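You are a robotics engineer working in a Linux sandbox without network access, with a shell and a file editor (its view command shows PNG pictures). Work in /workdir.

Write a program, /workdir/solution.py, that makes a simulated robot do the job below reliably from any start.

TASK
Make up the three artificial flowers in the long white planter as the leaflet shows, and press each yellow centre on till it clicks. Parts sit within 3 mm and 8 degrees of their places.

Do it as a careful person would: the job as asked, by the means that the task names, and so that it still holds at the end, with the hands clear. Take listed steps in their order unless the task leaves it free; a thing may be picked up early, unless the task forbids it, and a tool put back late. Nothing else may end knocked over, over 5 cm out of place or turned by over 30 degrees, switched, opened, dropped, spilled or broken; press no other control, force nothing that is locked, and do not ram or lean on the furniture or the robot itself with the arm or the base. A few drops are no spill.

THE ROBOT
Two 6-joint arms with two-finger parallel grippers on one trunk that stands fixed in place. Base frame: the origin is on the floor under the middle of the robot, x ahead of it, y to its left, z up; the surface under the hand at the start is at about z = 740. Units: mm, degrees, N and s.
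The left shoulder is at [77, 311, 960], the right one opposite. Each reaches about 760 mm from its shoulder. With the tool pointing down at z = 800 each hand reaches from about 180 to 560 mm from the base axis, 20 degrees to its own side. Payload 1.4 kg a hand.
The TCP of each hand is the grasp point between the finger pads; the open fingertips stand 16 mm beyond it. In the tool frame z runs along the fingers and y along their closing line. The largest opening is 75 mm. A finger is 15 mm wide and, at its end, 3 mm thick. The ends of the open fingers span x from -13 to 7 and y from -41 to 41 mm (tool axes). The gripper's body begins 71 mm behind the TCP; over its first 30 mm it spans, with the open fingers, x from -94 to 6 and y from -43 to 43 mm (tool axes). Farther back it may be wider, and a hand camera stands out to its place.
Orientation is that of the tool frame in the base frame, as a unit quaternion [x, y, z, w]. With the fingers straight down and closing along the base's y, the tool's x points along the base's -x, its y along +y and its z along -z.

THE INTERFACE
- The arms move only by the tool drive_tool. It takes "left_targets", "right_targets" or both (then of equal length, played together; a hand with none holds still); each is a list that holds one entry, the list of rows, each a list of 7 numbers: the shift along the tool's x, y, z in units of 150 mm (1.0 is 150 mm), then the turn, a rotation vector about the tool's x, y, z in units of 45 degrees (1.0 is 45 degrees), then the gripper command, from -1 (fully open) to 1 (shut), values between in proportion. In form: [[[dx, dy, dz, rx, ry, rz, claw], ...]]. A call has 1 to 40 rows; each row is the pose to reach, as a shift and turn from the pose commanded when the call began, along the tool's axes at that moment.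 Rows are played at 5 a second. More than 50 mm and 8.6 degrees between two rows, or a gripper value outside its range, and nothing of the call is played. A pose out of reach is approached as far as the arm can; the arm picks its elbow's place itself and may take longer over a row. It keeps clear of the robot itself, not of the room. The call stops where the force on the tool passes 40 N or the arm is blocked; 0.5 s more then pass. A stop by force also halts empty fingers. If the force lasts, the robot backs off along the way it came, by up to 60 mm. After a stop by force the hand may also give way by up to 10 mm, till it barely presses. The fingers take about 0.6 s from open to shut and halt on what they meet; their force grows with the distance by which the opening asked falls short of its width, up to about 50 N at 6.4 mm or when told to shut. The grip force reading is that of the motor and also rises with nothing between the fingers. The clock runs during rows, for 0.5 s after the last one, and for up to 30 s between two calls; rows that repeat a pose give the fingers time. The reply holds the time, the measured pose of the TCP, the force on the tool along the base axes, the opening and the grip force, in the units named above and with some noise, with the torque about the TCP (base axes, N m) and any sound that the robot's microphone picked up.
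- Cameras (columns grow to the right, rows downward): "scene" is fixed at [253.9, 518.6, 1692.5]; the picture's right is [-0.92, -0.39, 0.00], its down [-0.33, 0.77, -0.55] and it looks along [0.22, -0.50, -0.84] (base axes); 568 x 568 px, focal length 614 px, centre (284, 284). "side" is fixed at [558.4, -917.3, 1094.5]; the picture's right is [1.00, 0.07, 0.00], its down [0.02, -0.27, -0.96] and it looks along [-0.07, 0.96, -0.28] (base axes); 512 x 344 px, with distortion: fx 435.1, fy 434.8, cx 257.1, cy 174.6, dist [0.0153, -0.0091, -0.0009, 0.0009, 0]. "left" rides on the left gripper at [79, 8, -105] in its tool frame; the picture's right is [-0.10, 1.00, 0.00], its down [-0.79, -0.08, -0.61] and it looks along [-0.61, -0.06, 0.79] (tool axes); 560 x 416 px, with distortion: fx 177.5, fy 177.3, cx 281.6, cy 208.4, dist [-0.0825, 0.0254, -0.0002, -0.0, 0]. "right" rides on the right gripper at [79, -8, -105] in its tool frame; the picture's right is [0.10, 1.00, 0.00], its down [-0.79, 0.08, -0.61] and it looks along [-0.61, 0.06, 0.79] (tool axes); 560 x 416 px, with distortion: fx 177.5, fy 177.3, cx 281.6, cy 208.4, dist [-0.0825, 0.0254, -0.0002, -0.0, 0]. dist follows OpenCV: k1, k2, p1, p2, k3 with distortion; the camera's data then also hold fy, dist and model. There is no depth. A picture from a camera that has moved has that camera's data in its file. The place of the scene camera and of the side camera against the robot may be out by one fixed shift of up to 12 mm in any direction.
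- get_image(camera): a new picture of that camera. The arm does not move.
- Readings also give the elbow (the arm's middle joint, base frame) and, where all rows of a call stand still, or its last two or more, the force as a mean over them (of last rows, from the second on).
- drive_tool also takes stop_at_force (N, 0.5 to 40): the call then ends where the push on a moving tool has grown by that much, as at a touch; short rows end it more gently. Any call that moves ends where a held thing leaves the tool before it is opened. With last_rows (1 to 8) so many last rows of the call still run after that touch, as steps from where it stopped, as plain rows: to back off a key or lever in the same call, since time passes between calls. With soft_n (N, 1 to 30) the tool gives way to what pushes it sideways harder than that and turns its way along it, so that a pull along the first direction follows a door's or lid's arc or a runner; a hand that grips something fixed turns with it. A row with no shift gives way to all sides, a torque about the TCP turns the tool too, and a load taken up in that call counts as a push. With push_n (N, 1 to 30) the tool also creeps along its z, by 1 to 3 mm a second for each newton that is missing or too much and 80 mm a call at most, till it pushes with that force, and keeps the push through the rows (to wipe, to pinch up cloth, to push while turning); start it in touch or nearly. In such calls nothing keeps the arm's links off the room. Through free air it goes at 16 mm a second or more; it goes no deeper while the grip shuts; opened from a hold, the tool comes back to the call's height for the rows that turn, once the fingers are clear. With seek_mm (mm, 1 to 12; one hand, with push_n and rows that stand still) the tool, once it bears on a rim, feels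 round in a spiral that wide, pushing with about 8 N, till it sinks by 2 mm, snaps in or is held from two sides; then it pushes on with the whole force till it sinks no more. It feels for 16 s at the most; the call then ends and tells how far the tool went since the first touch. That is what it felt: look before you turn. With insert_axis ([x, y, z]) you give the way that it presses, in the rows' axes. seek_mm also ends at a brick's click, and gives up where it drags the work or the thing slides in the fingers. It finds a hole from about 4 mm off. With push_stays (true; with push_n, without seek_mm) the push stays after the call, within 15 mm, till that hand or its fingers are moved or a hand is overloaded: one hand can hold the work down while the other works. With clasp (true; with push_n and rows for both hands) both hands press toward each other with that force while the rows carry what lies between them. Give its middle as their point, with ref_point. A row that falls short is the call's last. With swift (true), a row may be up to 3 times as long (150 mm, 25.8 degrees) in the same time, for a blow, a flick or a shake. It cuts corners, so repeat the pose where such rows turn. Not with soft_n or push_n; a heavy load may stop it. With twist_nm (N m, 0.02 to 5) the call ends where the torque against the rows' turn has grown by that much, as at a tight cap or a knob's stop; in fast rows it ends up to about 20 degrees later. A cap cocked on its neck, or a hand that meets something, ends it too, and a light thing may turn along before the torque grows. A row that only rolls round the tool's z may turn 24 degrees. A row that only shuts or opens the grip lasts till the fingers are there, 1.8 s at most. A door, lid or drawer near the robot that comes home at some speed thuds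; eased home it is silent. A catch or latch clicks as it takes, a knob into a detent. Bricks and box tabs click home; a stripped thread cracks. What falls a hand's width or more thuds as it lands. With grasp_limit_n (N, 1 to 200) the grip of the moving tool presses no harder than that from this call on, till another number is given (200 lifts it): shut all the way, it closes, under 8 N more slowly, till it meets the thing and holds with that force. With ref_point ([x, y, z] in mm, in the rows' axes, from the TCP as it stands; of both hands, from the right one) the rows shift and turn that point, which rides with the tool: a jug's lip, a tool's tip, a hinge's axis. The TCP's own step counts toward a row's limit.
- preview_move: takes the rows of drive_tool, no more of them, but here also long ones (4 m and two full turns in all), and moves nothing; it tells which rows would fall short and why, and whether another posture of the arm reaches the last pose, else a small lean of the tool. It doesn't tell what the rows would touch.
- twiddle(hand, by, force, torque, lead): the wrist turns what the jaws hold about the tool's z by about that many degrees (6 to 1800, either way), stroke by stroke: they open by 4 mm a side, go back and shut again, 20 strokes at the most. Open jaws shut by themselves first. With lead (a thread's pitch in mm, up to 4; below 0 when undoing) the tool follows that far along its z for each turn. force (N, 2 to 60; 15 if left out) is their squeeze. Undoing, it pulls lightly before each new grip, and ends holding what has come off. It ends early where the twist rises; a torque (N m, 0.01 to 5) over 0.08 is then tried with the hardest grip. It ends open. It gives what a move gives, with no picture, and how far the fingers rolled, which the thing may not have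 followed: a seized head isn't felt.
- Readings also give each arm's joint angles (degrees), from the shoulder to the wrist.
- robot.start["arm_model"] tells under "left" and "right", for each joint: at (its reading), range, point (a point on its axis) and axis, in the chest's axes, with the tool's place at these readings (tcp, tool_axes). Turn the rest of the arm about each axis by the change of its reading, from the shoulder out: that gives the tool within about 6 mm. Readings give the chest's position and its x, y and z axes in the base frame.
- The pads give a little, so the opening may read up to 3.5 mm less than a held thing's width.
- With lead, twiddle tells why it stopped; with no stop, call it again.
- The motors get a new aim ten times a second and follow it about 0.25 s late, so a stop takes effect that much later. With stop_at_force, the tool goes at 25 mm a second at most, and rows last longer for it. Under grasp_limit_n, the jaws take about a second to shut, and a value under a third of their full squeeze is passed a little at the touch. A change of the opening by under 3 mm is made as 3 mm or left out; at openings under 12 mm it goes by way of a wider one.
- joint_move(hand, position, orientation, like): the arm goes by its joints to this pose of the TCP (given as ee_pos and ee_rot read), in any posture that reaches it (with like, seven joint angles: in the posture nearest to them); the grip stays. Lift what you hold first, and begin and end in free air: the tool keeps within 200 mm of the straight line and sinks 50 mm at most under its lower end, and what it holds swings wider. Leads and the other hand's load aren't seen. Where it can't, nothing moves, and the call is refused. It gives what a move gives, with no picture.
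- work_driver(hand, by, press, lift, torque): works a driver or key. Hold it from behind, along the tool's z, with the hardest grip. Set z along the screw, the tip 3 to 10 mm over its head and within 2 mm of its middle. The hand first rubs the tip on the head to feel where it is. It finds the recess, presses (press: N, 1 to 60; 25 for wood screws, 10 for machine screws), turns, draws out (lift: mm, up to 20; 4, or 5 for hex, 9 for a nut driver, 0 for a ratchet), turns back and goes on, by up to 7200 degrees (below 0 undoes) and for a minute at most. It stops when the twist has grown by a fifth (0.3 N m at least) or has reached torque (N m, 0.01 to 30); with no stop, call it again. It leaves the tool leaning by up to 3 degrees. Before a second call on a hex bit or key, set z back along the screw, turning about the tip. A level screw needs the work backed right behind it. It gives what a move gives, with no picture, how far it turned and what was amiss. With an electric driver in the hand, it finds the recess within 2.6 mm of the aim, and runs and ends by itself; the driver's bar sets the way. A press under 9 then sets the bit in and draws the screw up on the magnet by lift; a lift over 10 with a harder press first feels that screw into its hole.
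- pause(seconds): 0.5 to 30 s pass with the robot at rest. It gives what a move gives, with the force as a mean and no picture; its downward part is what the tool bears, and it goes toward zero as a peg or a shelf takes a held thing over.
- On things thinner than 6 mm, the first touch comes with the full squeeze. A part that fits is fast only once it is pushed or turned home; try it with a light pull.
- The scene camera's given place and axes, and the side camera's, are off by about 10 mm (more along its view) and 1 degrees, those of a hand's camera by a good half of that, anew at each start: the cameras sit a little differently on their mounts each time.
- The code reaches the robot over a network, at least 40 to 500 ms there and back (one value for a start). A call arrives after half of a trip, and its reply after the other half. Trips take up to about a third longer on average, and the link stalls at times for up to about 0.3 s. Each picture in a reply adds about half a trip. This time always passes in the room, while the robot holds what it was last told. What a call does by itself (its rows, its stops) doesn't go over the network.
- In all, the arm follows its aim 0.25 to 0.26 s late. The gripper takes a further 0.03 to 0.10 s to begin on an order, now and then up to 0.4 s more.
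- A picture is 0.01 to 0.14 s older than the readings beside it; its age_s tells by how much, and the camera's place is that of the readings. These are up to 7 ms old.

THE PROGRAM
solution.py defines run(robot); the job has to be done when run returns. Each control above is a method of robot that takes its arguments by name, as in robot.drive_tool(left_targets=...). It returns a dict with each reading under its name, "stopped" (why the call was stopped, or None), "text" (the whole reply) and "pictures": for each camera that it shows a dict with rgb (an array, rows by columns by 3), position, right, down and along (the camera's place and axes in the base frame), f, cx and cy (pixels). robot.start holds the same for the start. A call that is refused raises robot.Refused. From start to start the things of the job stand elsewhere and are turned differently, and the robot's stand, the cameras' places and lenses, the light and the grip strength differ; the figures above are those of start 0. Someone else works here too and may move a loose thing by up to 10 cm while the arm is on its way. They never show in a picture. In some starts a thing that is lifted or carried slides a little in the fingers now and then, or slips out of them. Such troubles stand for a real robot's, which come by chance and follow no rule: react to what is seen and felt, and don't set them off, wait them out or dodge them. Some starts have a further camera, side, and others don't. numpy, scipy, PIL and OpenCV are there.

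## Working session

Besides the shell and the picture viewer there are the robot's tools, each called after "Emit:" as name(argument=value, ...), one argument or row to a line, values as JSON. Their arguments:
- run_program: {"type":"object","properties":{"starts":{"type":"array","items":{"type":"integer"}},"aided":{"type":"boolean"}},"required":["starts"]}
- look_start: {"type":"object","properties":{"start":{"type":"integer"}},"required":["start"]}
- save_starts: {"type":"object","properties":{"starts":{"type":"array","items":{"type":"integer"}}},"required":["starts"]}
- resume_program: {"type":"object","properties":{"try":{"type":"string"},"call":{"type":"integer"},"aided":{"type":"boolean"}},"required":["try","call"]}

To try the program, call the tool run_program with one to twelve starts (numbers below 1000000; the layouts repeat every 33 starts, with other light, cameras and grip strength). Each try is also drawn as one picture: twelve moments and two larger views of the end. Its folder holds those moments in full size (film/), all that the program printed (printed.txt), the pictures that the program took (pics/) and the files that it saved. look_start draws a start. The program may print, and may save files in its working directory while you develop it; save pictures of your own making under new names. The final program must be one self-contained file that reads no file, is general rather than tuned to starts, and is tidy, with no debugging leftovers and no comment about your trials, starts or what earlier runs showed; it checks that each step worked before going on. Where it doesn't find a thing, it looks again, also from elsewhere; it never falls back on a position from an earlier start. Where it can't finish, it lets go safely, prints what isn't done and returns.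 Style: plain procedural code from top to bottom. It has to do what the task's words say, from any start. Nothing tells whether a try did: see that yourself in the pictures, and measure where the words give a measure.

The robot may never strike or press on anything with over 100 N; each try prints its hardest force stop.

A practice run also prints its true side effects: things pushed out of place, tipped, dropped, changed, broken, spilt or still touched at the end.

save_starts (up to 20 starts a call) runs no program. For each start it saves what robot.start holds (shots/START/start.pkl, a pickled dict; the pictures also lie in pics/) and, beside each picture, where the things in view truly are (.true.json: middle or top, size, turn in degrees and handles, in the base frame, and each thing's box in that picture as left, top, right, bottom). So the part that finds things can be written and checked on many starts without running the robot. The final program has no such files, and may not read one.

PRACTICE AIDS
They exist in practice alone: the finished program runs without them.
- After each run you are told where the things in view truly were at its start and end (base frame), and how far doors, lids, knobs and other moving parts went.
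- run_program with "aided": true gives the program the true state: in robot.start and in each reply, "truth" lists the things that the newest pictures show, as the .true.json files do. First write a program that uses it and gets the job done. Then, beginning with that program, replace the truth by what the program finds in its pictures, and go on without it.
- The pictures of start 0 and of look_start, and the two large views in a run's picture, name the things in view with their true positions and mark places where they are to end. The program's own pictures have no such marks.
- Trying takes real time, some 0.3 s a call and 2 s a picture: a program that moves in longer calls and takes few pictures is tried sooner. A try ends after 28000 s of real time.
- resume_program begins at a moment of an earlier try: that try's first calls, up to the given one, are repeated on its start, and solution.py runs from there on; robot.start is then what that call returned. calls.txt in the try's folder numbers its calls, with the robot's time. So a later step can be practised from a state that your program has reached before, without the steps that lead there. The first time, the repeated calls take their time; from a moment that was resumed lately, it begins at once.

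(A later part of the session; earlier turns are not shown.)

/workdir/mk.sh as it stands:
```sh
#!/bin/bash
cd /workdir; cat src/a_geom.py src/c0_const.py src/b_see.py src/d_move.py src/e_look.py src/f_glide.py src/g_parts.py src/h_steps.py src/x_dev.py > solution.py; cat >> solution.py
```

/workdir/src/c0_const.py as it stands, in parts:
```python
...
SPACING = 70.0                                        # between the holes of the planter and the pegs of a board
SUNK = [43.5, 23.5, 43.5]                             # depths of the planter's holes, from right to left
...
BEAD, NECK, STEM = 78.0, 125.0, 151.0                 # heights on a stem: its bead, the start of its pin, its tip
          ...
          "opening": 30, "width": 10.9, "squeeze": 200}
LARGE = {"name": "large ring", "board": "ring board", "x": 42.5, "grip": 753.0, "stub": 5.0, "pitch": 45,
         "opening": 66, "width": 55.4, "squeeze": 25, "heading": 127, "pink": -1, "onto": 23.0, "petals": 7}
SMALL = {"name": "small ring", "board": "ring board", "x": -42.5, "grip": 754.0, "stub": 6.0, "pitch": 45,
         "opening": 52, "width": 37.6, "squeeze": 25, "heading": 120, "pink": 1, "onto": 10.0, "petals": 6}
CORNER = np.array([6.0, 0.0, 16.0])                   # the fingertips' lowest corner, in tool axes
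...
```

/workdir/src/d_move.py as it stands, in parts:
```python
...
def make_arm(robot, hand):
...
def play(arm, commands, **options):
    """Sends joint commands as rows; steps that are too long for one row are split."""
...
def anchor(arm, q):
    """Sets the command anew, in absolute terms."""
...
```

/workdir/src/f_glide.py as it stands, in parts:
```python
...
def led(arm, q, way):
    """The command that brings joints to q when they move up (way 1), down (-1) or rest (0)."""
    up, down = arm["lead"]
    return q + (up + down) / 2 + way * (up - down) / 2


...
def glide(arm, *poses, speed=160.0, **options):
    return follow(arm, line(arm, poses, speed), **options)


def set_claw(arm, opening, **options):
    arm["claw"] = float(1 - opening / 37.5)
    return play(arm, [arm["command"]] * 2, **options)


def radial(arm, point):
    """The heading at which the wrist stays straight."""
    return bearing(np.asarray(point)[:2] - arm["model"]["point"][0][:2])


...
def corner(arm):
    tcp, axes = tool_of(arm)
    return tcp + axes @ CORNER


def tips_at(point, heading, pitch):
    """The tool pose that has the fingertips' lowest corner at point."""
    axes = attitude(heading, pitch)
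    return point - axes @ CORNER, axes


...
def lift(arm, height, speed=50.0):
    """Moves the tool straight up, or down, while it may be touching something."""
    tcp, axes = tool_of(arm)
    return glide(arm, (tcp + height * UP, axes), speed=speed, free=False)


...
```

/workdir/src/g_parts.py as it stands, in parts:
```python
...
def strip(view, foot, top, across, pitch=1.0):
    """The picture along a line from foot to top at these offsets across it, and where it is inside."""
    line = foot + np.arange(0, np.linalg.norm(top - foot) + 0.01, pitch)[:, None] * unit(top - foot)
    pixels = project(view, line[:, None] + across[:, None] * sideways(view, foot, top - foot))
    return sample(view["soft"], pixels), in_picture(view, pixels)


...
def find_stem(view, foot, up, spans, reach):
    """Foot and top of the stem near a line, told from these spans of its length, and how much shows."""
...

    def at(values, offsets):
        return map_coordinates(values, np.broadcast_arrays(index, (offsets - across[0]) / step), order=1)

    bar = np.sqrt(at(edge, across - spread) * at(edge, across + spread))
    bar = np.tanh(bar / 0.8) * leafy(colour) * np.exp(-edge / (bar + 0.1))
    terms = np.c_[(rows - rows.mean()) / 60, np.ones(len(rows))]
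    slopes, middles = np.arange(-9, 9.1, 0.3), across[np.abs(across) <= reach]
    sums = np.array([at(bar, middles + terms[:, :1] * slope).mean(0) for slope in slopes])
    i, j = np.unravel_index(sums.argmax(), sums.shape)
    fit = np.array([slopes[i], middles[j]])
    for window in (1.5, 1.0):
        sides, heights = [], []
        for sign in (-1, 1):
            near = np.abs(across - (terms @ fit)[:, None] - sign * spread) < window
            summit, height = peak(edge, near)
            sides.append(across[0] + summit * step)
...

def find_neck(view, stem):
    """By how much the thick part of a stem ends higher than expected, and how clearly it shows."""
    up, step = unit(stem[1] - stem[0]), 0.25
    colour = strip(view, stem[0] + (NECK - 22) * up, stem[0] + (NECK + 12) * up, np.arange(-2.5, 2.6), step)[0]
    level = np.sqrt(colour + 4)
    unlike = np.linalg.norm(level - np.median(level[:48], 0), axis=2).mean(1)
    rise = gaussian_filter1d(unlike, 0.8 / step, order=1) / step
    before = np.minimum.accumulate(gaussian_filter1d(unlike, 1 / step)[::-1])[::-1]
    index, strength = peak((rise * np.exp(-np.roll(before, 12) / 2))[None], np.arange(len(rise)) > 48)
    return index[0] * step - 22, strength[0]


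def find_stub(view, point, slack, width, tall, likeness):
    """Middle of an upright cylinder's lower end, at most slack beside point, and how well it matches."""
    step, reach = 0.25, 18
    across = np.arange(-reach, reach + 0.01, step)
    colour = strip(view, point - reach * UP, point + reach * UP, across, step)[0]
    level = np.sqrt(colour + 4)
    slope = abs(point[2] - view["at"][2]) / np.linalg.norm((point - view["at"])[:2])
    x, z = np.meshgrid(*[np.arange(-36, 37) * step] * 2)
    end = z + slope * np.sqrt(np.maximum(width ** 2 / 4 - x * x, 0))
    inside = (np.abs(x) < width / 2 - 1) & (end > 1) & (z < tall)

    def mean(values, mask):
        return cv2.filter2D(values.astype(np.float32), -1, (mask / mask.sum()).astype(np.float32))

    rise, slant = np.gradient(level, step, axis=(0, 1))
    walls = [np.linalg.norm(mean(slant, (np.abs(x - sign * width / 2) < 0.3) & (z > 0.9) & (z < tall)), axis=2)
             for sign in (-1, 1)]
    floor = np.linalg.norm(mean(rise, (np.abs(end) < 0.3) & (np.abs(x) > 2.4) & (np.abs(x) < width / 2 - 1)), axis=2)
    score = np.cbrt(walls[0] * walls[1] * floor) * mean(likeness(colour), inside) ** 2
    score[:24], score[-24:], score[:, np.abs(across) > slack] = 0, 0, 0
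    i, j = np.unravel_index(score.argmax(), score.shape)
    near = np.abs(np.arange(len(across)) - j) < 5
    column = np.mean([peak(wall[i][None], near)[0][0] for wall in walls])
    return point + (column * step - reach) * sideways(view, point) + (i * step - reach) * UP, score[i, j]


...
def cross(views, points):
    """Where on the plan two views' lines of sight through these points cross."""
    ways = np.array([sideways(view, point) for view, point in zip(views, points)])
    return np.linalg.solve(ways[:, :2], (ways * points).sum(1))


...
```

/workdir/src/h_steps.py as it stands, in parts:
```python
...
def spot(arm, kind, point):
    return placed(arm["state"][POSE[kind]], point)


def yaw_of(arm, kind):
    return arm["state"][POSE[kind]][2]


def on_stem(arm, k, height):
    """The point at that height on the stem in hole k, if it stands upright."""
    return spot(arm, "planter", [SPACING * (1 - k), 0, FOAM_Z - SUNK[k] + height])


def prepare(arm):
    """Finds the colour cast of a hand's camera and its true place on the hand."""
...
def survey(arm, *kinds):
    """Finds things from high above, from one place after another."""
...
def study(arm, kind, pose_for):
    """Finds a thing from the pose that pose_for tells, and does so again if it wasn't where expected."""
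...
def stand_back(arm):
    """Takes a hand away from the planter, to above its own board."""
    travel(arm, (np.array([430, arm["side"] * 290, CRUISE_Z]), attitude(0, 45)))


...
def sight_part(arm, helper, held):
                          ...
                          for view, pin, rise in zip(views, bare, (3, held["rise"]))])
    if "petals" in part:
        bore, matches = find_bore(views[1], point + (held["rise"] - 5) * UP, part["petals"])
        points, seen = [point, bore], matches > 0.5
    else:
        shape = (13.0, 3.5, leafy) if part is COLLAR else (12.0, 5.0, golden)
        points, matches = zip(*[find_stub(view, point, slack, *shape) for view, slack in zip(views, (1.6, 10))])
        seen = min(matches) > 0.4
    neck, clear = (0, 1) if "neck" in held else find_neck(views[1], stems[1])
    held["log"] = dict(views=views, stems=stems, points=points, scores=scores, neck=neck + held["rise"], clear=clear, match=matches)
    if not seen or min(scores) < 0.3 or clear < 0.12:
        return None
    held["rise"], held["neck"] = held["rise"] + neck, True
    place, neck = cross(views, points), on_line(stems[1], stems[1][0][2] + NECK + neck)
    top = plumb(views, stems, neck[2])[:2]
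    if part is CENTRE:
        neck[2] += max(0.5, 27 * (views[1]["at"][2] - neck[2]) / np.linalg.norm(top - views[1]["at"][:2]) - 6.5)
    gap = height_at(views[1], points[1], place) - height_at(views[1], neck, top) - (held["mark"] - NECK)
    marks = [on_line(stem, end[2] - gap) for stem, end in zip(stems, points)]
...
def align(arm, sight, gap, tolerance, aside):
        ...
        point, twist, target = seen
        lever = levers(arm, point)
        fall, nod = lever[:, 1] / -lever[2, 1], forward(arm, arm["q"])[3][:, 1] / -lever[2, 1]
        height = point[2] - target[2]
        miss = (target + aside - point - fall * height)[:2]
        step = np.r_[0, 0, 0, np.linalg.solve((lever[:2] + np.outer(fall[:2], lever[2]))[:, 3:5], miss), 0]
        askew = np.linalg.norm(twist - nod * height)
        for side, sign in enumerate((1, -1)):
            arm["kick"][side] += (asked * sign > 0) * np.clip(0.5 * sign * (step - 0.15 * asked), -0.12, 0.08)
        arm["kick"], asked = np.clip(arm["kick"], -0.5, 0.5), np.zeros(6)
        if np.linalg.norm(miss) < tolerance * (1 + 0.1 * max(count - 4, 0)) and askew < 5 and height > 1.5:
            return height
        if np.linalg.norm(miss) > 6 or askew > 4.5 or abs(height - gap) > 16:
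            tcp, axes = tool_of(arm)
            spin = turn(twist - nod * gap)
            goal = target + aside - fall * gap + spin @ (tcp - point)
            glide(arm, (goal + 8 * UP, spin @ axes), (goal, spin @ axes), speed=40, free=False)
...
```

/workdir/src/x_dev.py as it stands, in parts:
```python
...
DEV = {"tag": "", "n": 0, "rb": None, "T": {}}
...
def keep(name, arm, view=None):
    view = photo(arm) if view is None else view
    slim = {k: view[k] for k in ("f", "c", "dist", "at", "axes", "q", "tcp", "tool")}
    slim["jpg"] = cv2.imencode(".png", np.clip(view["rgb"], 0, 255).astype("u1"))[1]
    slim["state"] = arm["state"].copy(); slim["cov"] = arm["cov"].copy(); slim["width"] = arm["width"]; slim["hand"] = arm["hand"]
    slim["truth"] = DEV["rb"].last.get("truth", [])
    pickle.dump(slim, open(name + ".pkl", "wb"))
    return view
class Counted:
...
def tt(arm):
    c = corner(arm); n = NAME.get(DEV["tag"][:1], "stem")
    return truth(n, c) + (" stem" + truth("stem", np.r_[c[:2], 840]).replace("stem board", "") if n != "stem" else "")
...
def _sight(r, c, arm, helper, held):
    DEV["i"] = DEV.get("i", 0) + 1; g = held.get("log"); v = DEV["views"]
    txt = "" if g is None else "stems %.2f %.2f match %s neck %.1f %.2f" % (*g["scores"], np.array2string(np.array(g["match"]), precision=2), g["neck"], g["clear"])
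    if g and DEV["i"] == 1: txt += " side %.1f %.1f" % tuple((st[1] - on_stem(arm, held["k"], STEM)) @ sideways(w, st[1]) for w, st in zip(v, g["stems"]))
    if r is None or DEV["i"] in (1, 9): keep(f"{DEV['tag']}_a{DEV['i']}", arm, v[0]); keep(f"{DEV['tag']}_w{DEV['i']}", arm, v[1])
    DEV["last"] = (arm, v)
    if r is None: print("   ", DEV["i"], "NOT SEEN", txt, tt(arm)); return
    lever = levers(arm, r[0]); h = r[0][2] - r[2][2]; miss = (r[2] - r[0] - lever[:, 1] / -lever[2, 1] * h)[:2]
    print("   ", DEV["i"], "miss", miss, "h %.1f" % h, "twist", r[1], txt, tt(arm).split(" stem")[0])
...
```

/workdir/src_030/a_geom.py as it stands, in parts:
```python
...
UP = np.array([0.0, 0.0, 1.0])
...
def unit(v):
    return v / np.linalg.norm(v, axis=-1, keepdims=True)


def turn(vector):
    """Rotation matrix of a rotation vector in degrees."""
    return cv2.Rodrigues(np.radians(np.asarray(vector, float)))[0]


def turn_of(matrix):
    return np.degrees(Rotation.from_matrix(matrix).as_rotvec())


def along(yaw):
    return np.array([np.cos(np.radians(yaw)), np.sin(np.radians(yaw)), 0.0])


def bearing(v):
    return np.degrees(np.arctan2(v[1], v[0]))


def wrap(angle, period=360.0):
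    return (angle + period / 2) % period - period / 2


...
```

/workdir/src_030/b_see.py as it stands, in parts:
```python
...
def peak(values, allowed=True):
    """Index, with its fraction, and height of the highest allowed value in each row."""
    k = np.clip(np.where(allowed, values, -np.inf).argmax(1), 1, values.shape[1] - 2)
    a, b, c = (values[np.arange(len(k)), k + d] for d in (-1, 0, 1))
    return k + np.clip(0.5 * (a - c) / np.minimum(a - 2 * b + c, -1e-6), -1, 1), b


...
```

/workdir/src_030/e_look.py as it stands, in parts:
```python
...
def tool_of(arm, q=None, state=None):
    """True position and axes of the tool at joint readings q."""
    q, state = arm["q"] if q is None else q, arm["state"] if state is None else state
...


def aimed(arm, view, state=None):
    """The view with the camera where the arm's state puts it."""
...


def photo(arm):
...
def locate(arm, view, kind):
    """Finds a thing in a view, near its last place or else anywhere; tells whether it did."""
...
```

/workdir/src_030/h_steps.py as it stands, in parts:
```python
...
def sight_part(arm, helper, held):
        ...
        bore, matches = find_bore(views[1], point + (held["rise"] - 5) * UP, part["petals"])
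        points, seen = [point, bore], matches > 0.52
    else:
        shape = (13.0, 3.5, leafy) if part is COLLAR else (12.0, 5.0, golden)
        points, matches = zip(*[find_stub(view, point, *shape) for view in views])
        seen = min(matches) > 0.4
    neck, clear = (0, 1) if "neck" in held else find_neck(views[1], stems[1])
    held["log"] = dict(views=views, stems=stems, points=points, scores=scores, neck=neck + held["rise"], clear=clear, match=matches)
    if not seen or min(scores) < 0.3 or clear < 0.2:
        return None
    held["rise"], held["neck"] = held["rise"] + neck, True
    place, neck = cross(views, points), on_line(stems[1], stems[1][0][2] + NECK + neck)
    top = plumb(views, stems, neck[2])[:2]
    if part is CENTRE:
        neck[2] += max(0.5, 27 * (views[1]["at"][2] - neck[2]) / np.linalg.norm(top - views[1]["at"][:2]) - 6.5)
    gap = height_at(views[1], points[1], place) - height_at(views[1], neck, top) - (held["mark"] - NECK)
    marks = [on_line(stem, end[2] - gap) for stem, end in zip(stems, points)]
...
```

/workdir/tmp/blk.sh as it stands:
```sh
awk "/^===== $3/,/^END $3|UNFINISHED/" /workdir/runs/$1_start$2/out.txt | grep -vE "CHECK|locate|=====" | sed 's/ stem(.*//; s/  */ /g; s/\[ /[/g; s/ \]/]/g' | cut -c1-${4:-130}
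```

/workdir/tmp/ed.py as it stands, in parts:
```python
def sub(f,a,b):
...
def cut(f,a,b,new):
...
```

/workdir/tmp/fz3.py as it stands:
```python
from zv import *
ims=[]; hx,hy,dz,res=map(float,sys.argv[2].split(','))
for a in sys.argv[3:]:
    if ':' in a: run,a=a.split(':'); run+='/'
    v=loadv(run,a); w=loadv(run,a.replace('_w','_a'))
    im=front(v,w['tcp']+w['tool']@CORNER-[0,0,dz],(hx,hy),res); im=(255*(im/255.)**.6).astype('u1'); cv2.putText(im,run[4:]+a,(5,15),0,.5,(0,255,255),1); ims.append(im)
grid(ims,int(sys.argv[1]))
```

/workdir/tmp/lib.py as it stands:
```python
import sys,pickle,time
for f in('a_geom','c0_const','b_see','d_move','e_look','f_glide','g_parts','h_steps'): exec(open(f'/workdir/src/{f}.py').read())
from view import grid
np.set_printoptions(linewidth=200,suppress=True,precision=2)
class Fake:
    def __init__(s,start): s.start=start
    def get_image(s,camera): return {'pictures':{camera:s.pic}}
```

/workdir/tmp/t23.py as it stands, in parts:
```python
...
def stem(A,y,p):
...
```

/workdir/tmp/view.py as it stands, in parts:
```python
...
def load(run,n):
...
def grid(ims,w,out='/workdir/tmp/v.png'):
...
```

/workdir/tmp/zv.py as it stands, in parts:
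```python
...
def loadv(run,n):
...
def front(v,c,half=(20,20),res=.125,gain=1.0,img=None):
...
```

View /workdir/tmp/v.png

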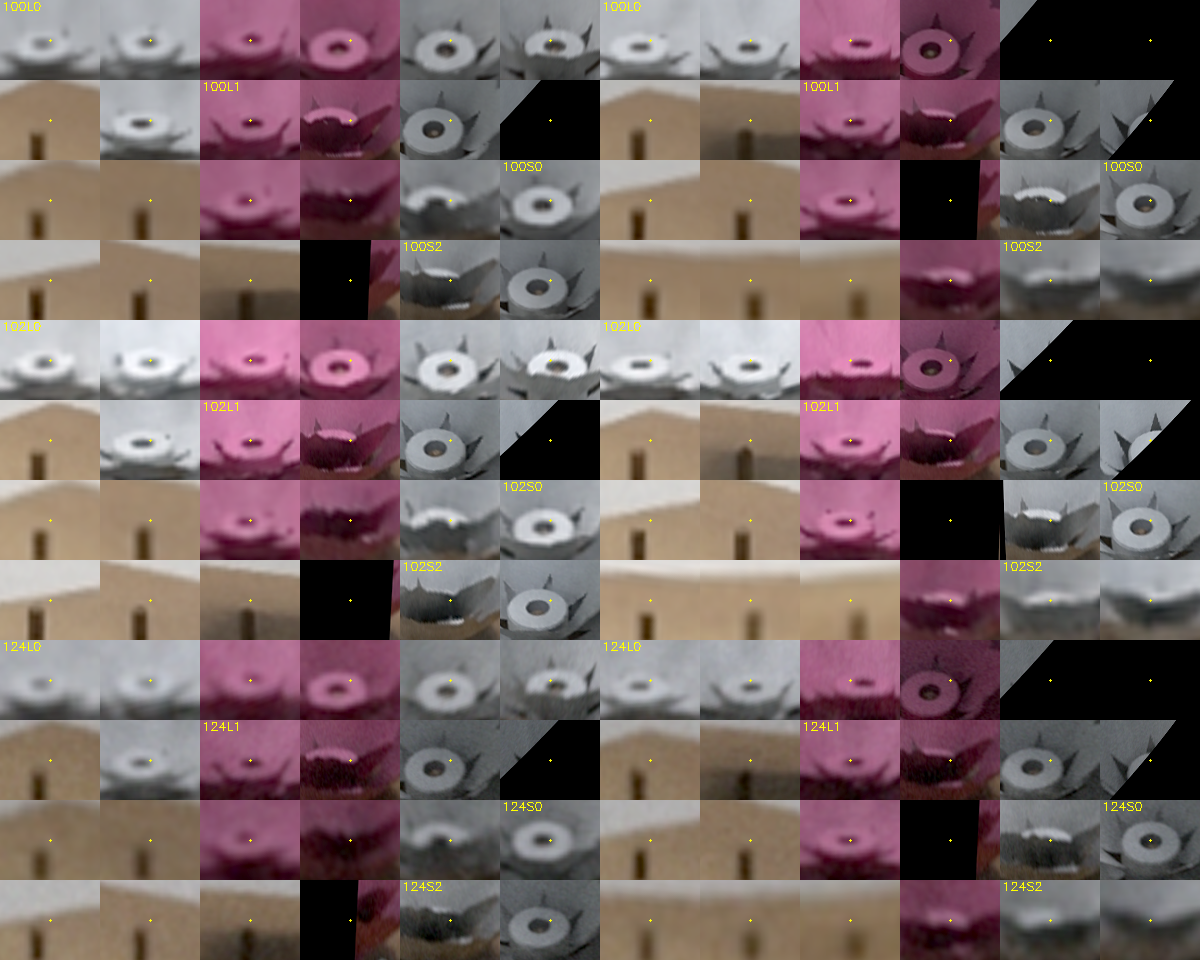

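```bash
cd /workdir/tmp && cat > t41.py <<'E'
from zv import *
import json,collections
R=collections.defaultdict(list); S=collections.defaultdict(set)
for f in glob.glob('/workdir/runs/0[23]*/*_p.pkl')+glob.glob('/workdir/runs/0[23]*/*_loc*.pkl')+glob.glob('/workdir/runs/0[23]*/s?_[xy].pkl'):
    try: T=pickle.load(open(f,'rb'))['truth']
    except Exception: continue
    for t in T: S[t['name']].add(tuple(t.get('size',())))
    for b in [t for t in T if 'board' in t['name']]:
        for t in T:
            e=turn([0,0,-b['yaw']-90])@(np.array(t['centre'])-b['centre'])
            if t is not b and np.abs(e[:2]).max()<100 and t['centre'][2] in (756,757,770,772,819) and t['tilt']<2: R[b['name'],t['name'],int(round(e[1]/70))].append(e)
for k in sorted(R): print(k,len(R[k]),np.median(R[k],0),np.mean(R[k],0))
for k in S: print(k,list(S[k])[:3])
E
python t41.py
```

```text
('petal board', 'large petal ring', -1) 40 [ 40.05 -68.56   8.  ] [ 39.93 -68.97   8.  ]
('petal board', 'large petal ring', 0) 39 [40.1   0.79  8.  ] [40.15  0.79  8.  ]
('petal board', 'large petal ring', 1) 35 [39.66 71.24  8.  ] [39.7  71.01  8.  ]
('petal board', 'small petal ring', -1) 44 [-44.71 -69.74   9.  ] [-44.91 -69.81   9.  ]
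('petal board', 'small petal ring', 0) 48 [-45.04   0.21   9.  ] [-45.05   0.14   9.  ]
('petal board', 'small petal ring', 1) 48 [-44.92  70.08   9.  ] [-45.13  70.07   9.  ]
('stem board', 'flower centre', -1) 2 [-78.11 -70.    15.  ] [-78.11 -70.    15.  ]
('stem board', 'flower centre', 0) 2 [-77.52   0.45  15.  ] [-77.52   0.45  15.  ]
('stem board', 'leaf collar', 0) 2 [-10.05   0.23  17.  ] [-10.05   0.23  17.  ]
('stem board', 'leaf collar', 1) 2 [-9.58 69.69 17.  ] [-9.58 69.69 17.  ]
flower planter [(214.0, 74.0, 61.0)]
flower stem [(12.0, 12.0, 151.0)]
leaf collar [(90.0, 24.0, 20.0)]
large petal ring [(56.0, 58.0, 17.0)]
small petal ring [(42.0, 39.0, 19.0)]
flower centre [(12.0, 12.0, 17.0)]
petal board [(210.0, 170.0, 16.0)]
stem board [(210.0, 200.0, 31.0)]
flower leaflet [(420.0, 193.0, 265.0)]
```

```bash
cd /workdir/tmp && bash blk.sh 032 102 S1 | cut -c1-120; bash blk.sh 032 105 C2; bash blk.sh 032 119 Y2;  bash blk.sh 032 102 C0 | tail -16
```

```text
 claw 0 37.2 (486 -249 757 y89 t0)
 lift 25.0 [1.8 0.4 25.9] w 37.2 (488 -251 783 y88 t1)
 1 miss [-4.4 -3.4] h 23.1 twist [-1.4 2.3 -0.] stems 0.86 0.49 match 0.71 neck -0.6 0.34 side -0.1 -2.2 (551 -31 947 y9
 2 miss [-1.9 -1.2] h 21.1 twist [-1. 1.6 -0.] stems 0.89 0.35 match 0.71 neck -0.6 1.00 (548 -32 945 y95 t2)
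 3 miss [-0.3 -0.4] h 20.0 twist [-0.8 1.1 -0.] stems 0.88 0.35 match 0.61 neck -0.6 1.00 (547 -33 943 y95 t2)
 4 miss [0.7 0.2] h 19.5 twist [-0.7 0.9 0.1] stems 0.88 0.35 match 0.66 neck -0.6 1.00 (546 -34 943 y95 t2)
 5 miss [0.3 0.1] h 19.8 twist [-0.7 1. 0.] stems 0.89 0.35 match 0.66 neck -0.6 1.00 (546 -34 943 y95 t2)
 aligned 19.754659850280404
 dip 29.8 [0.8 -0.8 -23.7] (547 -33 920 y95 t2)
 dip -16.9 [0.3 1.6 14.] (547 -33 933 y95 t1)
 6 miss [1.3 2.4] h 10.4 twist [-0.4 0.4 0.] stems 0.91 0.34 match 0.6 neck -0.6 1.00 (547 -33 933 y95 t1)
 7 miss [0.6 0.5] h 10.9 twist [-0.6 0.4 -0.1] stems 0.91 0.33 match 0.56 neck -0.6 1.00 (547 -32 934 y95 t2)
 8 NOT SEEN stems 0.92 0.33 match 0.47 neck -0.6 1.00 (548 -32 934 y96 t2)
 dip -6.0 [0.2 0.5 7.5] (548 -32 941 y96 t2)
 9 miss [-1.8 -1.2] h 17.6 twist [-1.1 1.3 -0.2] stems 0.89 0.34 match 0.63 neck -0.6 1.00 (548 -32 941 y96 t2)
 10 miss [-0.1 -0.1] h 16.3 twist [-0.7 0.8 -0.1] stems 0.90 0.34 match 0.63 neck -0.6 1.00 (546 -33 940 y95 t2)
 aligned 16.29236291466077
 dip 26.3 [2.4 0.6 -20.8] (549 -32 919 y95 t1)
 dip -17.5 [-0.8 0.3 16.3] (548 -32 935 y96 t2)
 11 miss [-2.2 -1.9] h 11.0 twist [-0.7 0.7 -0.2] stems 0.91 0.33 match 0.59 neck -0.6 1.00 (548 -32 935 y96 t2)
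 12 NOT SEEN stems 0.90 0.33 match 0.45 neck -0.6 1.00 (546 -33 933 y96 t1)
 dip -6.0 [0.3 0. 0.7] (546 -33 934 y96 t1)
 13 NOT SEEN stems 0.89 0.33 match 0.48 neck -0.6 1.00 (546 -33 934 y96 t1)
 dip -6.0 [0.3 -0.1 3.2] (546 -33 937 y96 t2)
 14 miss [0.2 -0.4] h 13.2 twist [-0.5 0.4 -0.1] stems 0.89 0.34 match 0.62 neck -0.6 1.00 (546 -33 937 y96 t2)
 aligned 13.192595995746274
 dip 23.2 [2.6 1.7 -18.] (549 -31 919 y96 t1)
 dip -17.8 [-1.6 -0.1 16.8] (548 -32 935 y96 t2)
 15 miss [-1.5 -1.9] h 11.0 twist [-0.6 0.6 -0.2] stems 0.91 0.34 match 0.63 neck -0.6 1.00 (548 -32 935 y96 t2)
 16 NOT SEEN stems 0.91 0.34 match 0.5 neck -0.6 1.00 (547 -34 934 y95 t1)
 dip -6.0 [0.1 -0.3 6.2] (547 -33 940 y95 t2)
 17 miss [-0.4 -0.5] h 16.4 twist [-0.5 0.8 0.] stems 0.90 0.34 match 0.67 neck -0.6 1.00 (547 -33 940 y95 t2)
 18 miss [-0.2 0.2] h 16.2 twist [-0.4 0.9 0.2] stems 0.89 0.34 match 0.68 neck -0.6 1.00 (547 -34 940 y95 t2)
 aligned 16.16503156781232
 dip 26.2 [-0.3 0.6 -21.3] (547 -34 919 y95 t1)
 THREAD S1 5.0946773512056325 sights 18
 dip 4.9 [0.9 -1.2 -0.2] (547 -34 919 y95 t1)
 claw 46.6 47.2 (547 -34 919 y95 t1)
 lift 25.0 [-0.1 -0.3 18.4] w 47.2 (546 -34 917 y97 t1)
END S1 t 734.7 st(-1 0 0 t0) co(-1 0 0 y1 t0) la(-1 0 0 y-2 t0) sm(-1 0 0 y0 t0) P(548 -34 y-83)
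 claw 0 11.9 (547 391 772 y4 t0)
 lift 25.0 [1.8 0.7 24.7] w 11.9 (549 391 797 y6 t1)
 1 miss [-1.5 -0.8] h 26.3 twist [0.9 2.5 -0.3] stems 0.93 0.88 match [4.71 2.68] neck 3.4 1.46 side 1.1 -3.6 (547 36 928 y5 t4)
 2 miss [-0.4 0.8] h 25.9 twist [1.1 2.3 0.1] stems 0.94 0.88 match [4.64 2.77] neck 3.4 1.00 (546 35 928 y5 t4)
 3 miss [-0.2 0.5] h 25.7 twist [1. 2.2 0.] stems 0.94 0.88 match [4.57 2.68] neck 3.4 1.00 (546 35 928 y5 t4)
 aligned 25.733584053960158
 dip 27.7 [-2.3 0.9 -28.4] (544 37 899 y5 t1)
 THREAD C2 2.6477050400635562 sights 3
 4 miss [0.9 -0.7] h 10.1 twist [-0.6 -0.4 0.1] stems 0.96 0.88 match [6.22 6.22] neck 3.4 1.00 (544 37 899 y5 t1)
 5 miss [-0.3 0.1] h 11.5 twist [-0.3 0. 0.1] stems 0.97 0.88 match [5.75 5.2] neck 3.4 1.00 (545 36 901 y5 t1)
 aligned 11.489631019942976
 dip 23.5 [-3. 1.9 -23.5] (542 37 878 y5 t1)
 THREAD C2 11.995057690661724 sights 5
 lift -38.0 [-0.3 -0.3 -35.9] w 11.7 (542 38 842 y5 t1)
 claw 21.5 21.8 (542 38 842 y5 t1)
 lift 25.0 [0.2 0.3 23.1] w 21.8 (543 37 839 y5 t0)
END C2 t 336.3 st(-1 -1 0 t0) co(-1 0 0 y4 t0) P(545 -33 y-89)
 claw 0 10.9 (491 331 770 y93 t0)
 lift 25.0 [4.4 0.7 27.7] w 10.9 (496 331 799 y93 t1)
 1 miss [-6.5 3.4] h 18.2 twist [1.4 2.6 0.] stems 0.78 0.94 match [3.26 2.23] neck 2.9 1.11 side 1.8 -5.6 (562 36 934 y61 t3)
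 2 miss [-3.4 2.] h 13.9 twist [0.8 1.6 0.1] stems 0.80 0.93 match [2.96 2.36] neck 2.9 1.00 (559 37 930 y61 t2)
 3 miss [-0.6 -1.3] h 9.6 twist [0. 0.6 -0.3] stems 0.86 0.94 match [3.19 2.07] neck 2.9 1.00 (556 40 926 y62 t0)
 4 miss [-0.4 -0.8] h 9.8 twist [0.1 0.6 -0.2] stems 0.83 0.93 match [3.18 2.04] neck 2.9 1.00 (556 40 926 y61 t0)
 5 miss [-0.4 -0.7] h 9.7 twist [0.1 0.6 -0.2] stems 0.84 0.93 match [3.32 2.08] neck 2.9 1.00 (556 40 926 y61 t0)
 6 miss [-0.3 -0.4] h 9.9 twist [0.1 0.6 -0.1] stems 0.86 0.94 match [3.24 2.1] neck 2.9 1.00 (556 40 926 y61 t0)
 7 miss [-0.1 -0.2] h 9.8 twist [0.1 0.6 -0.1] stems 0.83 0.94 match [3.11 2.13] neck 2.9 1.00 (556 39 926 y61 t0)
 aligned 9.832494418346187
 dip 19.8 [-1.3 0.7 -18.7] (554 40 907 y61 t2)
 THREAD Y2 8.91251581135407 sights 7
 !! 565 drive_tool None snap
 PRESS True (557 38 906 y61 t3)
 claw 19.9 20.1 (557 38 906 y61 t3)
 lift 25.0 [0.2 -0. 23.7] w 20.1 (554 39 906 y61 t0)
END Y2 t 734.8 st(-1 0 0 t0) co(-1 0 0 y1 t0) la(-1 1 0 y-4 t0) sm(-1 0 0 y-6 t0) ce(-1 0 0 t0) P(546 -30 y-97)
 THREAD C0 -1.3524639183003728 sights 4
 5 miss [1.1 -1.4] h 12.6 twist [-0.1 0.7 -0.2] stems 0.96 0.93 match [5.1 4.96] neck 4.7 1.00 (556 -103 902 y6 t1)
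 6 miss [-0.5 0.6] h 15.7 twist [0.7 1.3 -0.] stems 0.95 0.93 match [5.1 4.41] neck 4.7 1.00 (558 -106 905 y6 t2)
 7 miss [-0.5 0.6] h 15.6 twist [0.6 1.4 0.] stems 0.95 0.92 match [5.16 4.43] neck 4.7 1.00 (558 -106 905 y6 t2)
 8 miss [-0.4 0.6] h 15.3 twist [0.6 1.3 0.1] stems 0.95 0.93 match [5.13 4.5] neck 4.7 1.00 (558 -106 904 y6 t2)
 9 miss [-0.4 0.6] h 15.4 twist [0.6 1.3 0.1] stems 0.95 0.93 match [4.94 4.68] neck 4.7 1.00 (558 -106 904 y6 t2)
 10 miss [-0.4 0.7] h 15.2 twist [0.6 1.3 0.1] stems 0.95 0.93 match [5.04 4.56] neck 4.7 1.00 (558 -106 904 y6 t2)
 11 miss [-0.2 0.6] h 14.7 twist [0.5 1.1 -0.] stems 0.96 0.93 match [5.11 4.62] neck 4.7 1.00 (557 -105 904 y6 t2)
 12 miss [-0.1 0.5] h 14.7 twist [0.4 1.2 -0.1] stems 0.95 0.93 match [5.13 4.64] neck 4.7 1.00 (557 -105 904 y6 t2)
 aligned 14.71085331138977
 dip 26.7 [-3. 1.3 -29.1] (555 -103 875 y6 t1)
 THREAD C0 14.405710917299189 sights 12
 lift -35.6 [0.1 -0.3 -35.] w 11.7 (555 -103 840 y6 t1)
 claw 21.5 21.7 (555 -103 840 y6 t1)
 lift 25.0 [0. 0.2 21.3] w 21.7 (555 -104 839 y6 t0)
END C0 t 225.7 st(-2 -1 0 t0) co(-2 -1 0 y-1 t0) P(548 -34 y-83)
```

```bash
cd /workdir/tmp && for d in ../runs/03[02]_start*; do echo -n "${d##*/} "; awk '/^=====/{t=$2} /^ +1 .*neck/{for(i=1;i<=NF;i++){if($i=="neck")printf "%s %s/%s ",t,$(i+1),$(i+2); if($i=="stems"&&t~/S/)printf "<%s> ",$(i+2)}}' $d/out.txt | sed 's/C[0-2] [^ ]* //g; s/Y[0-2] [^ ]* //g'; echo; done; python fz3.py 4 30,50,40,.2 032_start102:S1_w1 S1_w9 L1_w1 032_start105:S1_w1
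```

```text
030_start1 
030_start12 L0 8.1/1.16 L1 9.5/0.81 L2 5.7/1.17 <0.71> S0 7.8/0.42 <0.51> S1 6.3/0.30 
030_start2 L0 13.6/0.64 L1 13.8/0.81 L2 11.5/1.26 <0.82> S0 14.3/1.39 <0.55> S1 10.5/0.31 
030_start20 
030_start27 L0 12.6/0.85 L1 10.2/0.52 L2 10.1/1.25 <0.83> S0 14.0/0.55 <0.61> S1 3.8/0.20 
030_start31 L0 8.8/0.95 L1 9.8/0.77 L2 7.6/0.91 <0.75> S0 10.2/0.53 <0.56> S1 11.1/0.30 
030_start5 L0 7.0/1.06 L1 7.6/1.51 L2 3.2/1.13 <0.71> S0 6.6/0.58 <0.46> S1 3.8/0.27 
030_start9 L0 6.0/1.03 L1 6.8/0.80 L2 3.6/1.63 <0.65> S0 5.2/1.24 <0.49> S1 6.1/0.36 <0.67> S2 4.1/0.66 
032_start100 L0 9.3/0.88 L2 10.2/0.95 L1 8.8/1.41 <0.72> S0 9.6/1.01 <0.82> S2 6.8/0.99 <0.54> S1 4.9/0.38 
032_start102 L0 9.0/1.33 L2 4.3/1.62 L1 7.3/1.67 <0.70> S0 9.6/0.97 <0.71> S2 3.9/0.94 <0.49> S1 -0.6/0.34 
032_start105 L0 7.3/1.22 L2 5.2/1.91 L1 8.0/1.29 <0.68> S0 6.9/0.98 <0.76> S2 9.0/0.60 <0.50> S1 4.6/0.31 
032_start109 
032_start112 L0 8.5/1.20 L2 6.1/1.54 L1 8.4/0.95 <0.72> S0 7.9/0.59 <0.78> S2 6.3/0.75 <0.52> S1 6.7/0.43 
032_start116 L0 9.6/1.42 L2 6.0/1.79 L1 8.8/1.70 <0.68> S0 8.9/0.94 <0.77> S2 5.8/0.78 <0.48> S1 5.1/0.45 
032_start119 L0 10.6/0.79 L2 7.8/1.46 L1 10.9/0.82 <0.74> S0 11.5/0.93 <0.79> S2 8.9/0.75 <0.49> S1 11.2/0.44 
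032_start124 L0 6.9/0.96 L2 4.6/1.57 L1 6.8/1.22 <0.73> S0 8.2/0.83 <0.77> S2 5.2/0.94 <0.51> S1 7.2/0.40 
```

View /workdir/tmp/v.png

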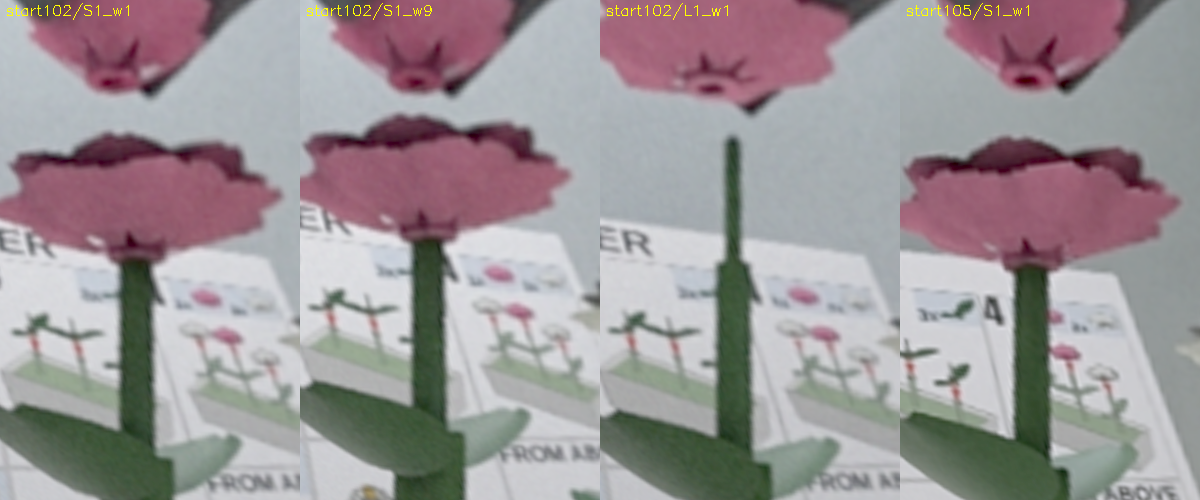

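```bash
cd /workdir/tmp && cat > t42.py <<'E'
from zv import *
ims=[]
for run,n,k,rise in (('032_start102/','S1_w1',1,9),('032_start102/','S1_w9',1,-.6),('032_start102/','L1_w1',1,9),('032_start105/','S1_w1',1,9),('030_start27/','S1_w1',1,9),('030_start12/','S0_w1',0,9),('032_start105/','S2_w1',2,9),('032_start100/','S2_w1',2,9)):
    a=loadv(run,n); arm={'state':a['state']}
    st,sc=find_stem(a,on_stem(arm,k,rise),UP,[(int(SUNK[k])+6,70),(102,121)],14); nk,cl=find_neck(a,st)
    c=on_stem(arm,k,rise+85); res=.2; half=(15,75)
    im=front(a,c,half,res); im=(255*(im/255.)**.6).astype('u1')
    d=c-a['at']; e=unit(np.cross(d,UP)); u=unit(np.cross(e,d))
    def f(P):
        w=P-a['at']; w=w*(d@d)/(w@d)-d; return int((w@e+half[0])/res),int((half[1]-w@u)/res)
    for h in range(30,150,10): cv2.circle(im,f(st[0]+(st[1]-st[0])*h/151),1,(0,0,255),-1)
    cv2.circle(im,f(st[0]+(st[1]-st[0])*(NECK+nk)/151),3,(0,255,255),1)
    cv2.putText(im,run[9:]+n+' %.2f %.2f'%(sc,cl),(2,12),0,.35,(0,255,255),1); ims.append(im)
    up=unit(st[1]-st[0]); colour = strip(a, st[0] + (NECK - 22) * up, st[0] + (NECK + 12) * up, np.arange(-2.5, 2.6), .25)[0]
    level = np.sqrt(colour + 4); print(n,np.linalg.norm(level - np.median(level[:48], 0), axis=2).mean(1)[::8].round(1))
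grid(ims,8)
E
python t42.py
```

```text
S1_w1 [0.3 0.2 0.2 0.2 0.3 0.2 0.5 1.1 1.1 1.4 2.1 2.5 2.8 3.9 5.2 5.4 5.6 5.8]
S1_w9 [0.3 0.3 0.2 0.2 0.5 0.2 0.3 0.5 0.6 0.5 0.6 0.7 1.  1.5 1.6 1.8 3.1 3.3]
L1_w1 [0.4 0.2 0.2 0.2 0.2 0.3 0.2 0.6 0.5 0.4 2.6 6.3 6.5 5.  4.6 4.4 4.4 4.4]
S1_w1 [0.3 0.1 0.2 0.2 0.2 0.3 0.3 0.4 0.6 1.3 1.7 2.7 3.6 5.2 6.1 6.1 6.2 6.4]
S1_w1 [0.4 0.5 0.2 0.1 0.2 0.3 0.2 0.4 0.6 1.1 1.4 1.6 2.2 3.1 3.5 4.3 4.7 4.9]
S0_w1 [0.2 0.1 0.1 0.1 0.1 0.3 0.5 0.7 0.8 1.5 0.8 2.8 3.9 5.6 6.2 6.5 6.5 6.5]
S2_w1 [0.2 0.2 0.3 0.1 0.2 0.2 0.3 0.6 1.2 1.  3.2 4.3 7.5 8.6 8.8 9.  9.2 9.3]
S2_w1 [0.4 0.3 0.2 0.2 0.3 0.1 0.2 0.3 0.5 1.5 3.2 3.3 5.1 7.5 8.6 8.8 8.8 8.9]
```

View /workdir/tmp/v.png

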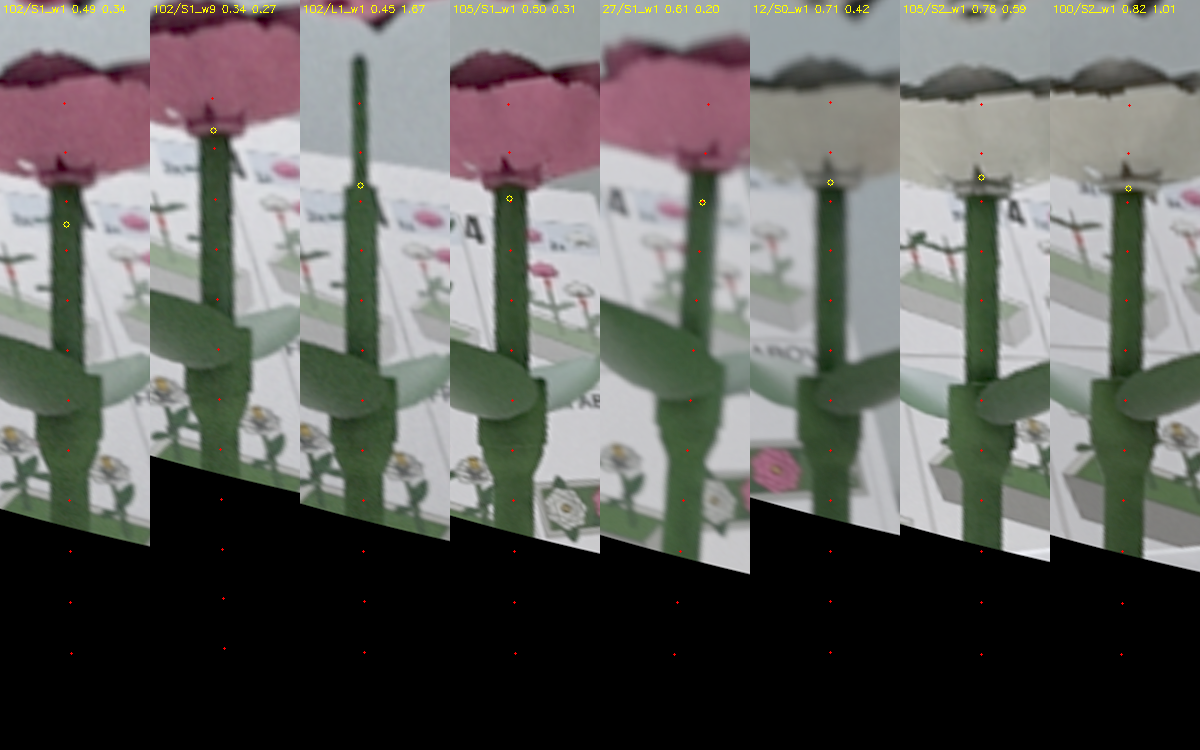

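```bash
cd /workdir/tmp && cat > t43.py <<'E'
from zv import *
import re,collections
def neck2(view, stem):
    up, step = unit(stem[1] - stem[0]), 0.25
    colour = strip(view, stem[0] + (NECK - 22) * up, stem[0] + (NECK + 14) * up, np.arange(-2.5, 2.6), step)[0]
    level = np.sqrt(colour + 4)
    unlike = np.linalg.norm(level - np.median(level[:48], 0), axis=2).mean(1)
    stays = minimum_filter1d(unlike, 21, origin=-10)
    limit = min(2.0, 0.55 * stays.max())
    return (48 + np.argmax(stays[48:] > limit)) * step - 22, stays.max()
from scipy.ndimage import minimum_filter1d
R=collections.defaultdict(list)
for f in sorted(glob.glob('/workdir/runs/03[02]*/[CLSY]?_w1.pkl')):
    run,n=f.split('/')[-2:]; n=n[:-4]; a=loadv(run+'/',n); arm={'state':a['state']}; k=int(n[1]); t=n[0]
    spans=[(int(SUNK[k]) + 6, 70), (85 if t=='C' else 102, 121)]+[(131,148)]*(t in 'CL')
    st,sc=find_stem(a,on_stem(arm,k,9 if t in 'LS' else 4),UP,spans,14); o=find_neck(a,st); w=neck2(a,st)
    R[n[:2]].append((w[0]-o[0],w[1],w[0]))
    if abs(w[0]-o[0])>1.3 and t!='S': print(run,n,np.array(o),np.array(w))
for k in sorted(R): r=np.array(R[k]); print(k,'diff %.1f %.1f %.1f'%(r[:,0].min(),np.median(r[:,0]),r[:,0].max()),'clear min %.1f'%r[:,1].min(), r[:,2].round(0) if k[0] in 'LS' else '')
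E
python t43.py
```

```text
030_start5 C0_w1 [0.06 0.74] [8.5  3.08]
C0 diff -0.5 -0.1 8.4 clear min 2.6 
C1 diff -0.4 -0.1 0.4 clear min 4.0 
C2 diff -0.7 -0.1 0.6 clear min 3.1 
L0 diff -0.3 0.0 0.5 clear min 3.2 [-1.  5.  3.  0. -2. -3.  1. -0. -2. -0.  0.  2. -2.]
L1 diff -0.3 0.1 0.2 clear min 3.4 [ 0.  5.  1.  1. -2. -2. -0. -2. -1. -0. -0.  2. -2.]
L2 diff -0.6 -0.2 0.2 clear min 3.6 [-4.  2.  0. -1. -6. -6.  1. -5. -4. -3. -3. -2. -4.]
S0 diff -0.2 -0.1 0.1 clear min 6.2 [-1.  5.  5.  1. -2. -4.  0.  0. -2. -1. -0.  2. -1.]
S1 diff -0.2 1.2 8.9 clear min 4.9 [-2.  5.  1.  2. -5. -3. -2. -1. -1. -2. -1.  2. -2.]
S2 diff -3.0 -0.1 0.1 clear min 8.0 [-5. -2. -5. -3. -3. -3. -0. -4.]
Y0 diff -0.8 -0.6 -0.4 clear min 1.7 
Y1 diff -1.3 -0.8 -0.4 clear min 2.8 
Y2 diff -0.8 -0.6 -0.3 clear min 1.7 
```

```bash
cd /workdir/tmp && python fz3.py 4 30,50,40,.2 030_start5:C0_w1 C0_w3; grep -A4 "^===== C0" ../runs/030_start5/out.txt | tail -1; bash blk.sh 030 5 C0 | sed -n 3,7p
```

```text
  locate left stem board True 0.61 [589.4 282.9   6.4] [-0.   0.1  0.1  0.  -0.1  0.2]
 1 miss [-2.4 4.7] h 28.8 twist [1.3 3.1 -0.] stems 0.90 0.92 match [3.7 3.79] neck 4.1 0.74 side -3.8 -1.6 (551 -133 928 y12 t3)
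 2 miss [1.4 -0.9] h 23.5 twist [-0.1 2. -0.1] stems 0.89 0.92 match [4.53 4.47] neck 4.1 1.00 (548 -128 924 y12 t1)
 3 miss [0.1 0.2] h 25.1 twist [0.2 2.3 -0.2] stems 0.92 0.92 match [4.09 4.34] neck 4.1 1.00 (549 -129 925 y12 t2)
 aligned 25.06239237516354
 dip 27.1 [-0.8 1.5 -28.2] (548 -128 897 y12 t1)
```

View /workdir/tmp/v.png

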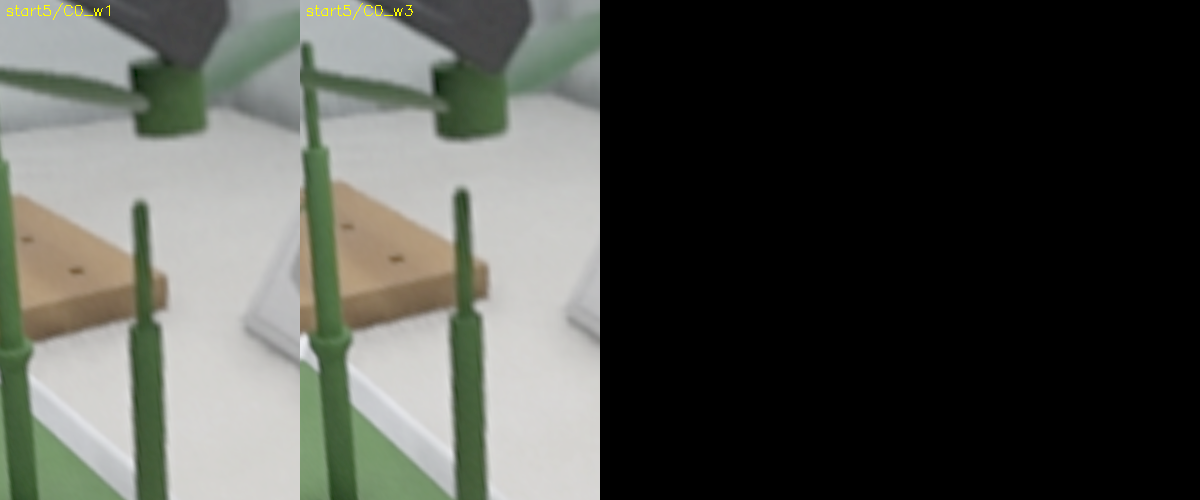

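```bash
cd /workdir/tmp && cat > e2.py <<'E'
from ed import *
sub('c0_const.py','"x": 42.5','"x": 40.0'); sub('c0_const.py','"x": -42.5','"x": -45.0')
cut('g_parts.py','def find_neck','def find_stub','''def find_neck(view, stem, covered):
    """By how much the thick part of a stem ends higher than expected, and how clearly it shows."""
    up, step = unit(stem[1] - stem[0]), 0.25
    colour = strip(view, stem[0] + (NECK - 22) * up, stem[0] + (NECK + 12) * up, np.arange(-2.5, 2.6), step)[0]
    level = np.sqrt(colour + 4)
    unlike = np.linalg.norm(level - np.median(level[:48], 0), axis=2).mean(1)
    least = np.minimum.accumulate(gaussian_filter1d(unlike, 1 / step)[::-1])[::-1]
    if covered:
        return np.argmax(least > 2) * step - 22, least[-1] - 2
    rise = gaussian_filter1d(unlike, 0.8 / step, order=1) / step
    index, strength = peak((rise * np.exp(-np.roll(least, 12) / 2))[None], np.arange(len(rise)) > 48)
    return index[0] * step - 22, strength[0]


''')
sub('h_steps.py','find_neck(views[1], stems[1])','find_neck(views[1], stems[1], part is SMALL)')
sub('h_steps.py','clear < 0.12','clear < 0.2')
sub('h_steps.py','np.clip(0.5 * sign * (step - 0.15 * asked), -0.12, 0.08)','np.clip(0.7 * sign * (step - 0.15 * asked), -0.12, 0.11)')
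sub('g_parts.py','''    sums = np.array([at(bar, middles + terms[:, :1] * slope).mean(0) for slope in slopes])''','''    sums = np.array([at(bar, middles + terms[:, :1] * slope).sum(0) for slope in slopes]) / max(seen.mean(1).sum(), 30)''')
E
python e2.py; cd ..; ./mk.sh <<'E'
def run(robot):
    sys.stdout = open("out.txt", "w", buffering=1)
    rb = Counted(robot); arm = make_arm(rb, "right"); prepare(arm); print("mount", arm["state"][12:18]); survey(arm, "planter", "ring board")
    for t, part in (("L", LARGE), ("S", SMALL)):
        for k in (0, 2, 1):
            DEV["tag"] = tag = f"{t}{k}"; print("=====", tag)
            peg, period = part["pink"] * (-1, 1, 0)[k], 360 / part["petals"]
            best = radial(arm, spot(arm, "ring board", [part["x"], SPACING * peg, 0])) - yaw_of(arm, "ring board")
            turned = best + wrap(90 + part["heading"] - best, period)
            def pose(back, up):
                heading = yaw_of(arm, part["board"]) + turned
                point = spot(arm, part["board"], [part["x"], SPACING * peg, part["grip"]])
                return tips_at(point + (1 - back) * along(heading) + up * UP, heading, part["pitch"])
            def err(p): t_, a_ = tool_of(arm); print("  err", (corner(arm) - p[0] - p[1] @ CORNER) @ turn([0, 0, bearing(a_[:, 2])]), turn_of(a_ @ p[1].T), "turned %.0f" % turned)
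            stand_back(arm); anchor(arm, led(arm, arm["q"], 0)); arm["claw"] = 1 - part["opening"] / 37.5
            study(arm, part["board"], lambda: pose(70, 70)); keep(tag + "_v0", arm)
            glide(arm, pose(0, 95), pose(0, 72), speed=90); err(pose(0, 72)); v = photo(arm); locate(arm, v, part["board"]); keep(tag + "_v1", arm, aimed(arm, v))
            glide(arm, pose(0, 45), pose(0, 22), speed=60); err(pose(0, 22)); keep(tag + "_v2", arm)
            glide(arm, pose(0, 0), speed=40); err(pose(0, 0)); keep(tag + "_v3", arm)
            set_claw(arm, 0, grasp_limit_n=part["squeeze"]); play(arm, [arm["command"]] * 3); keep(tag + "_v4", arm); print("  width", arm["width"], tt(arm))
            set_claw(arm, part["opening"]); lift(arm, 30)
E
```

```text
(no output)
```

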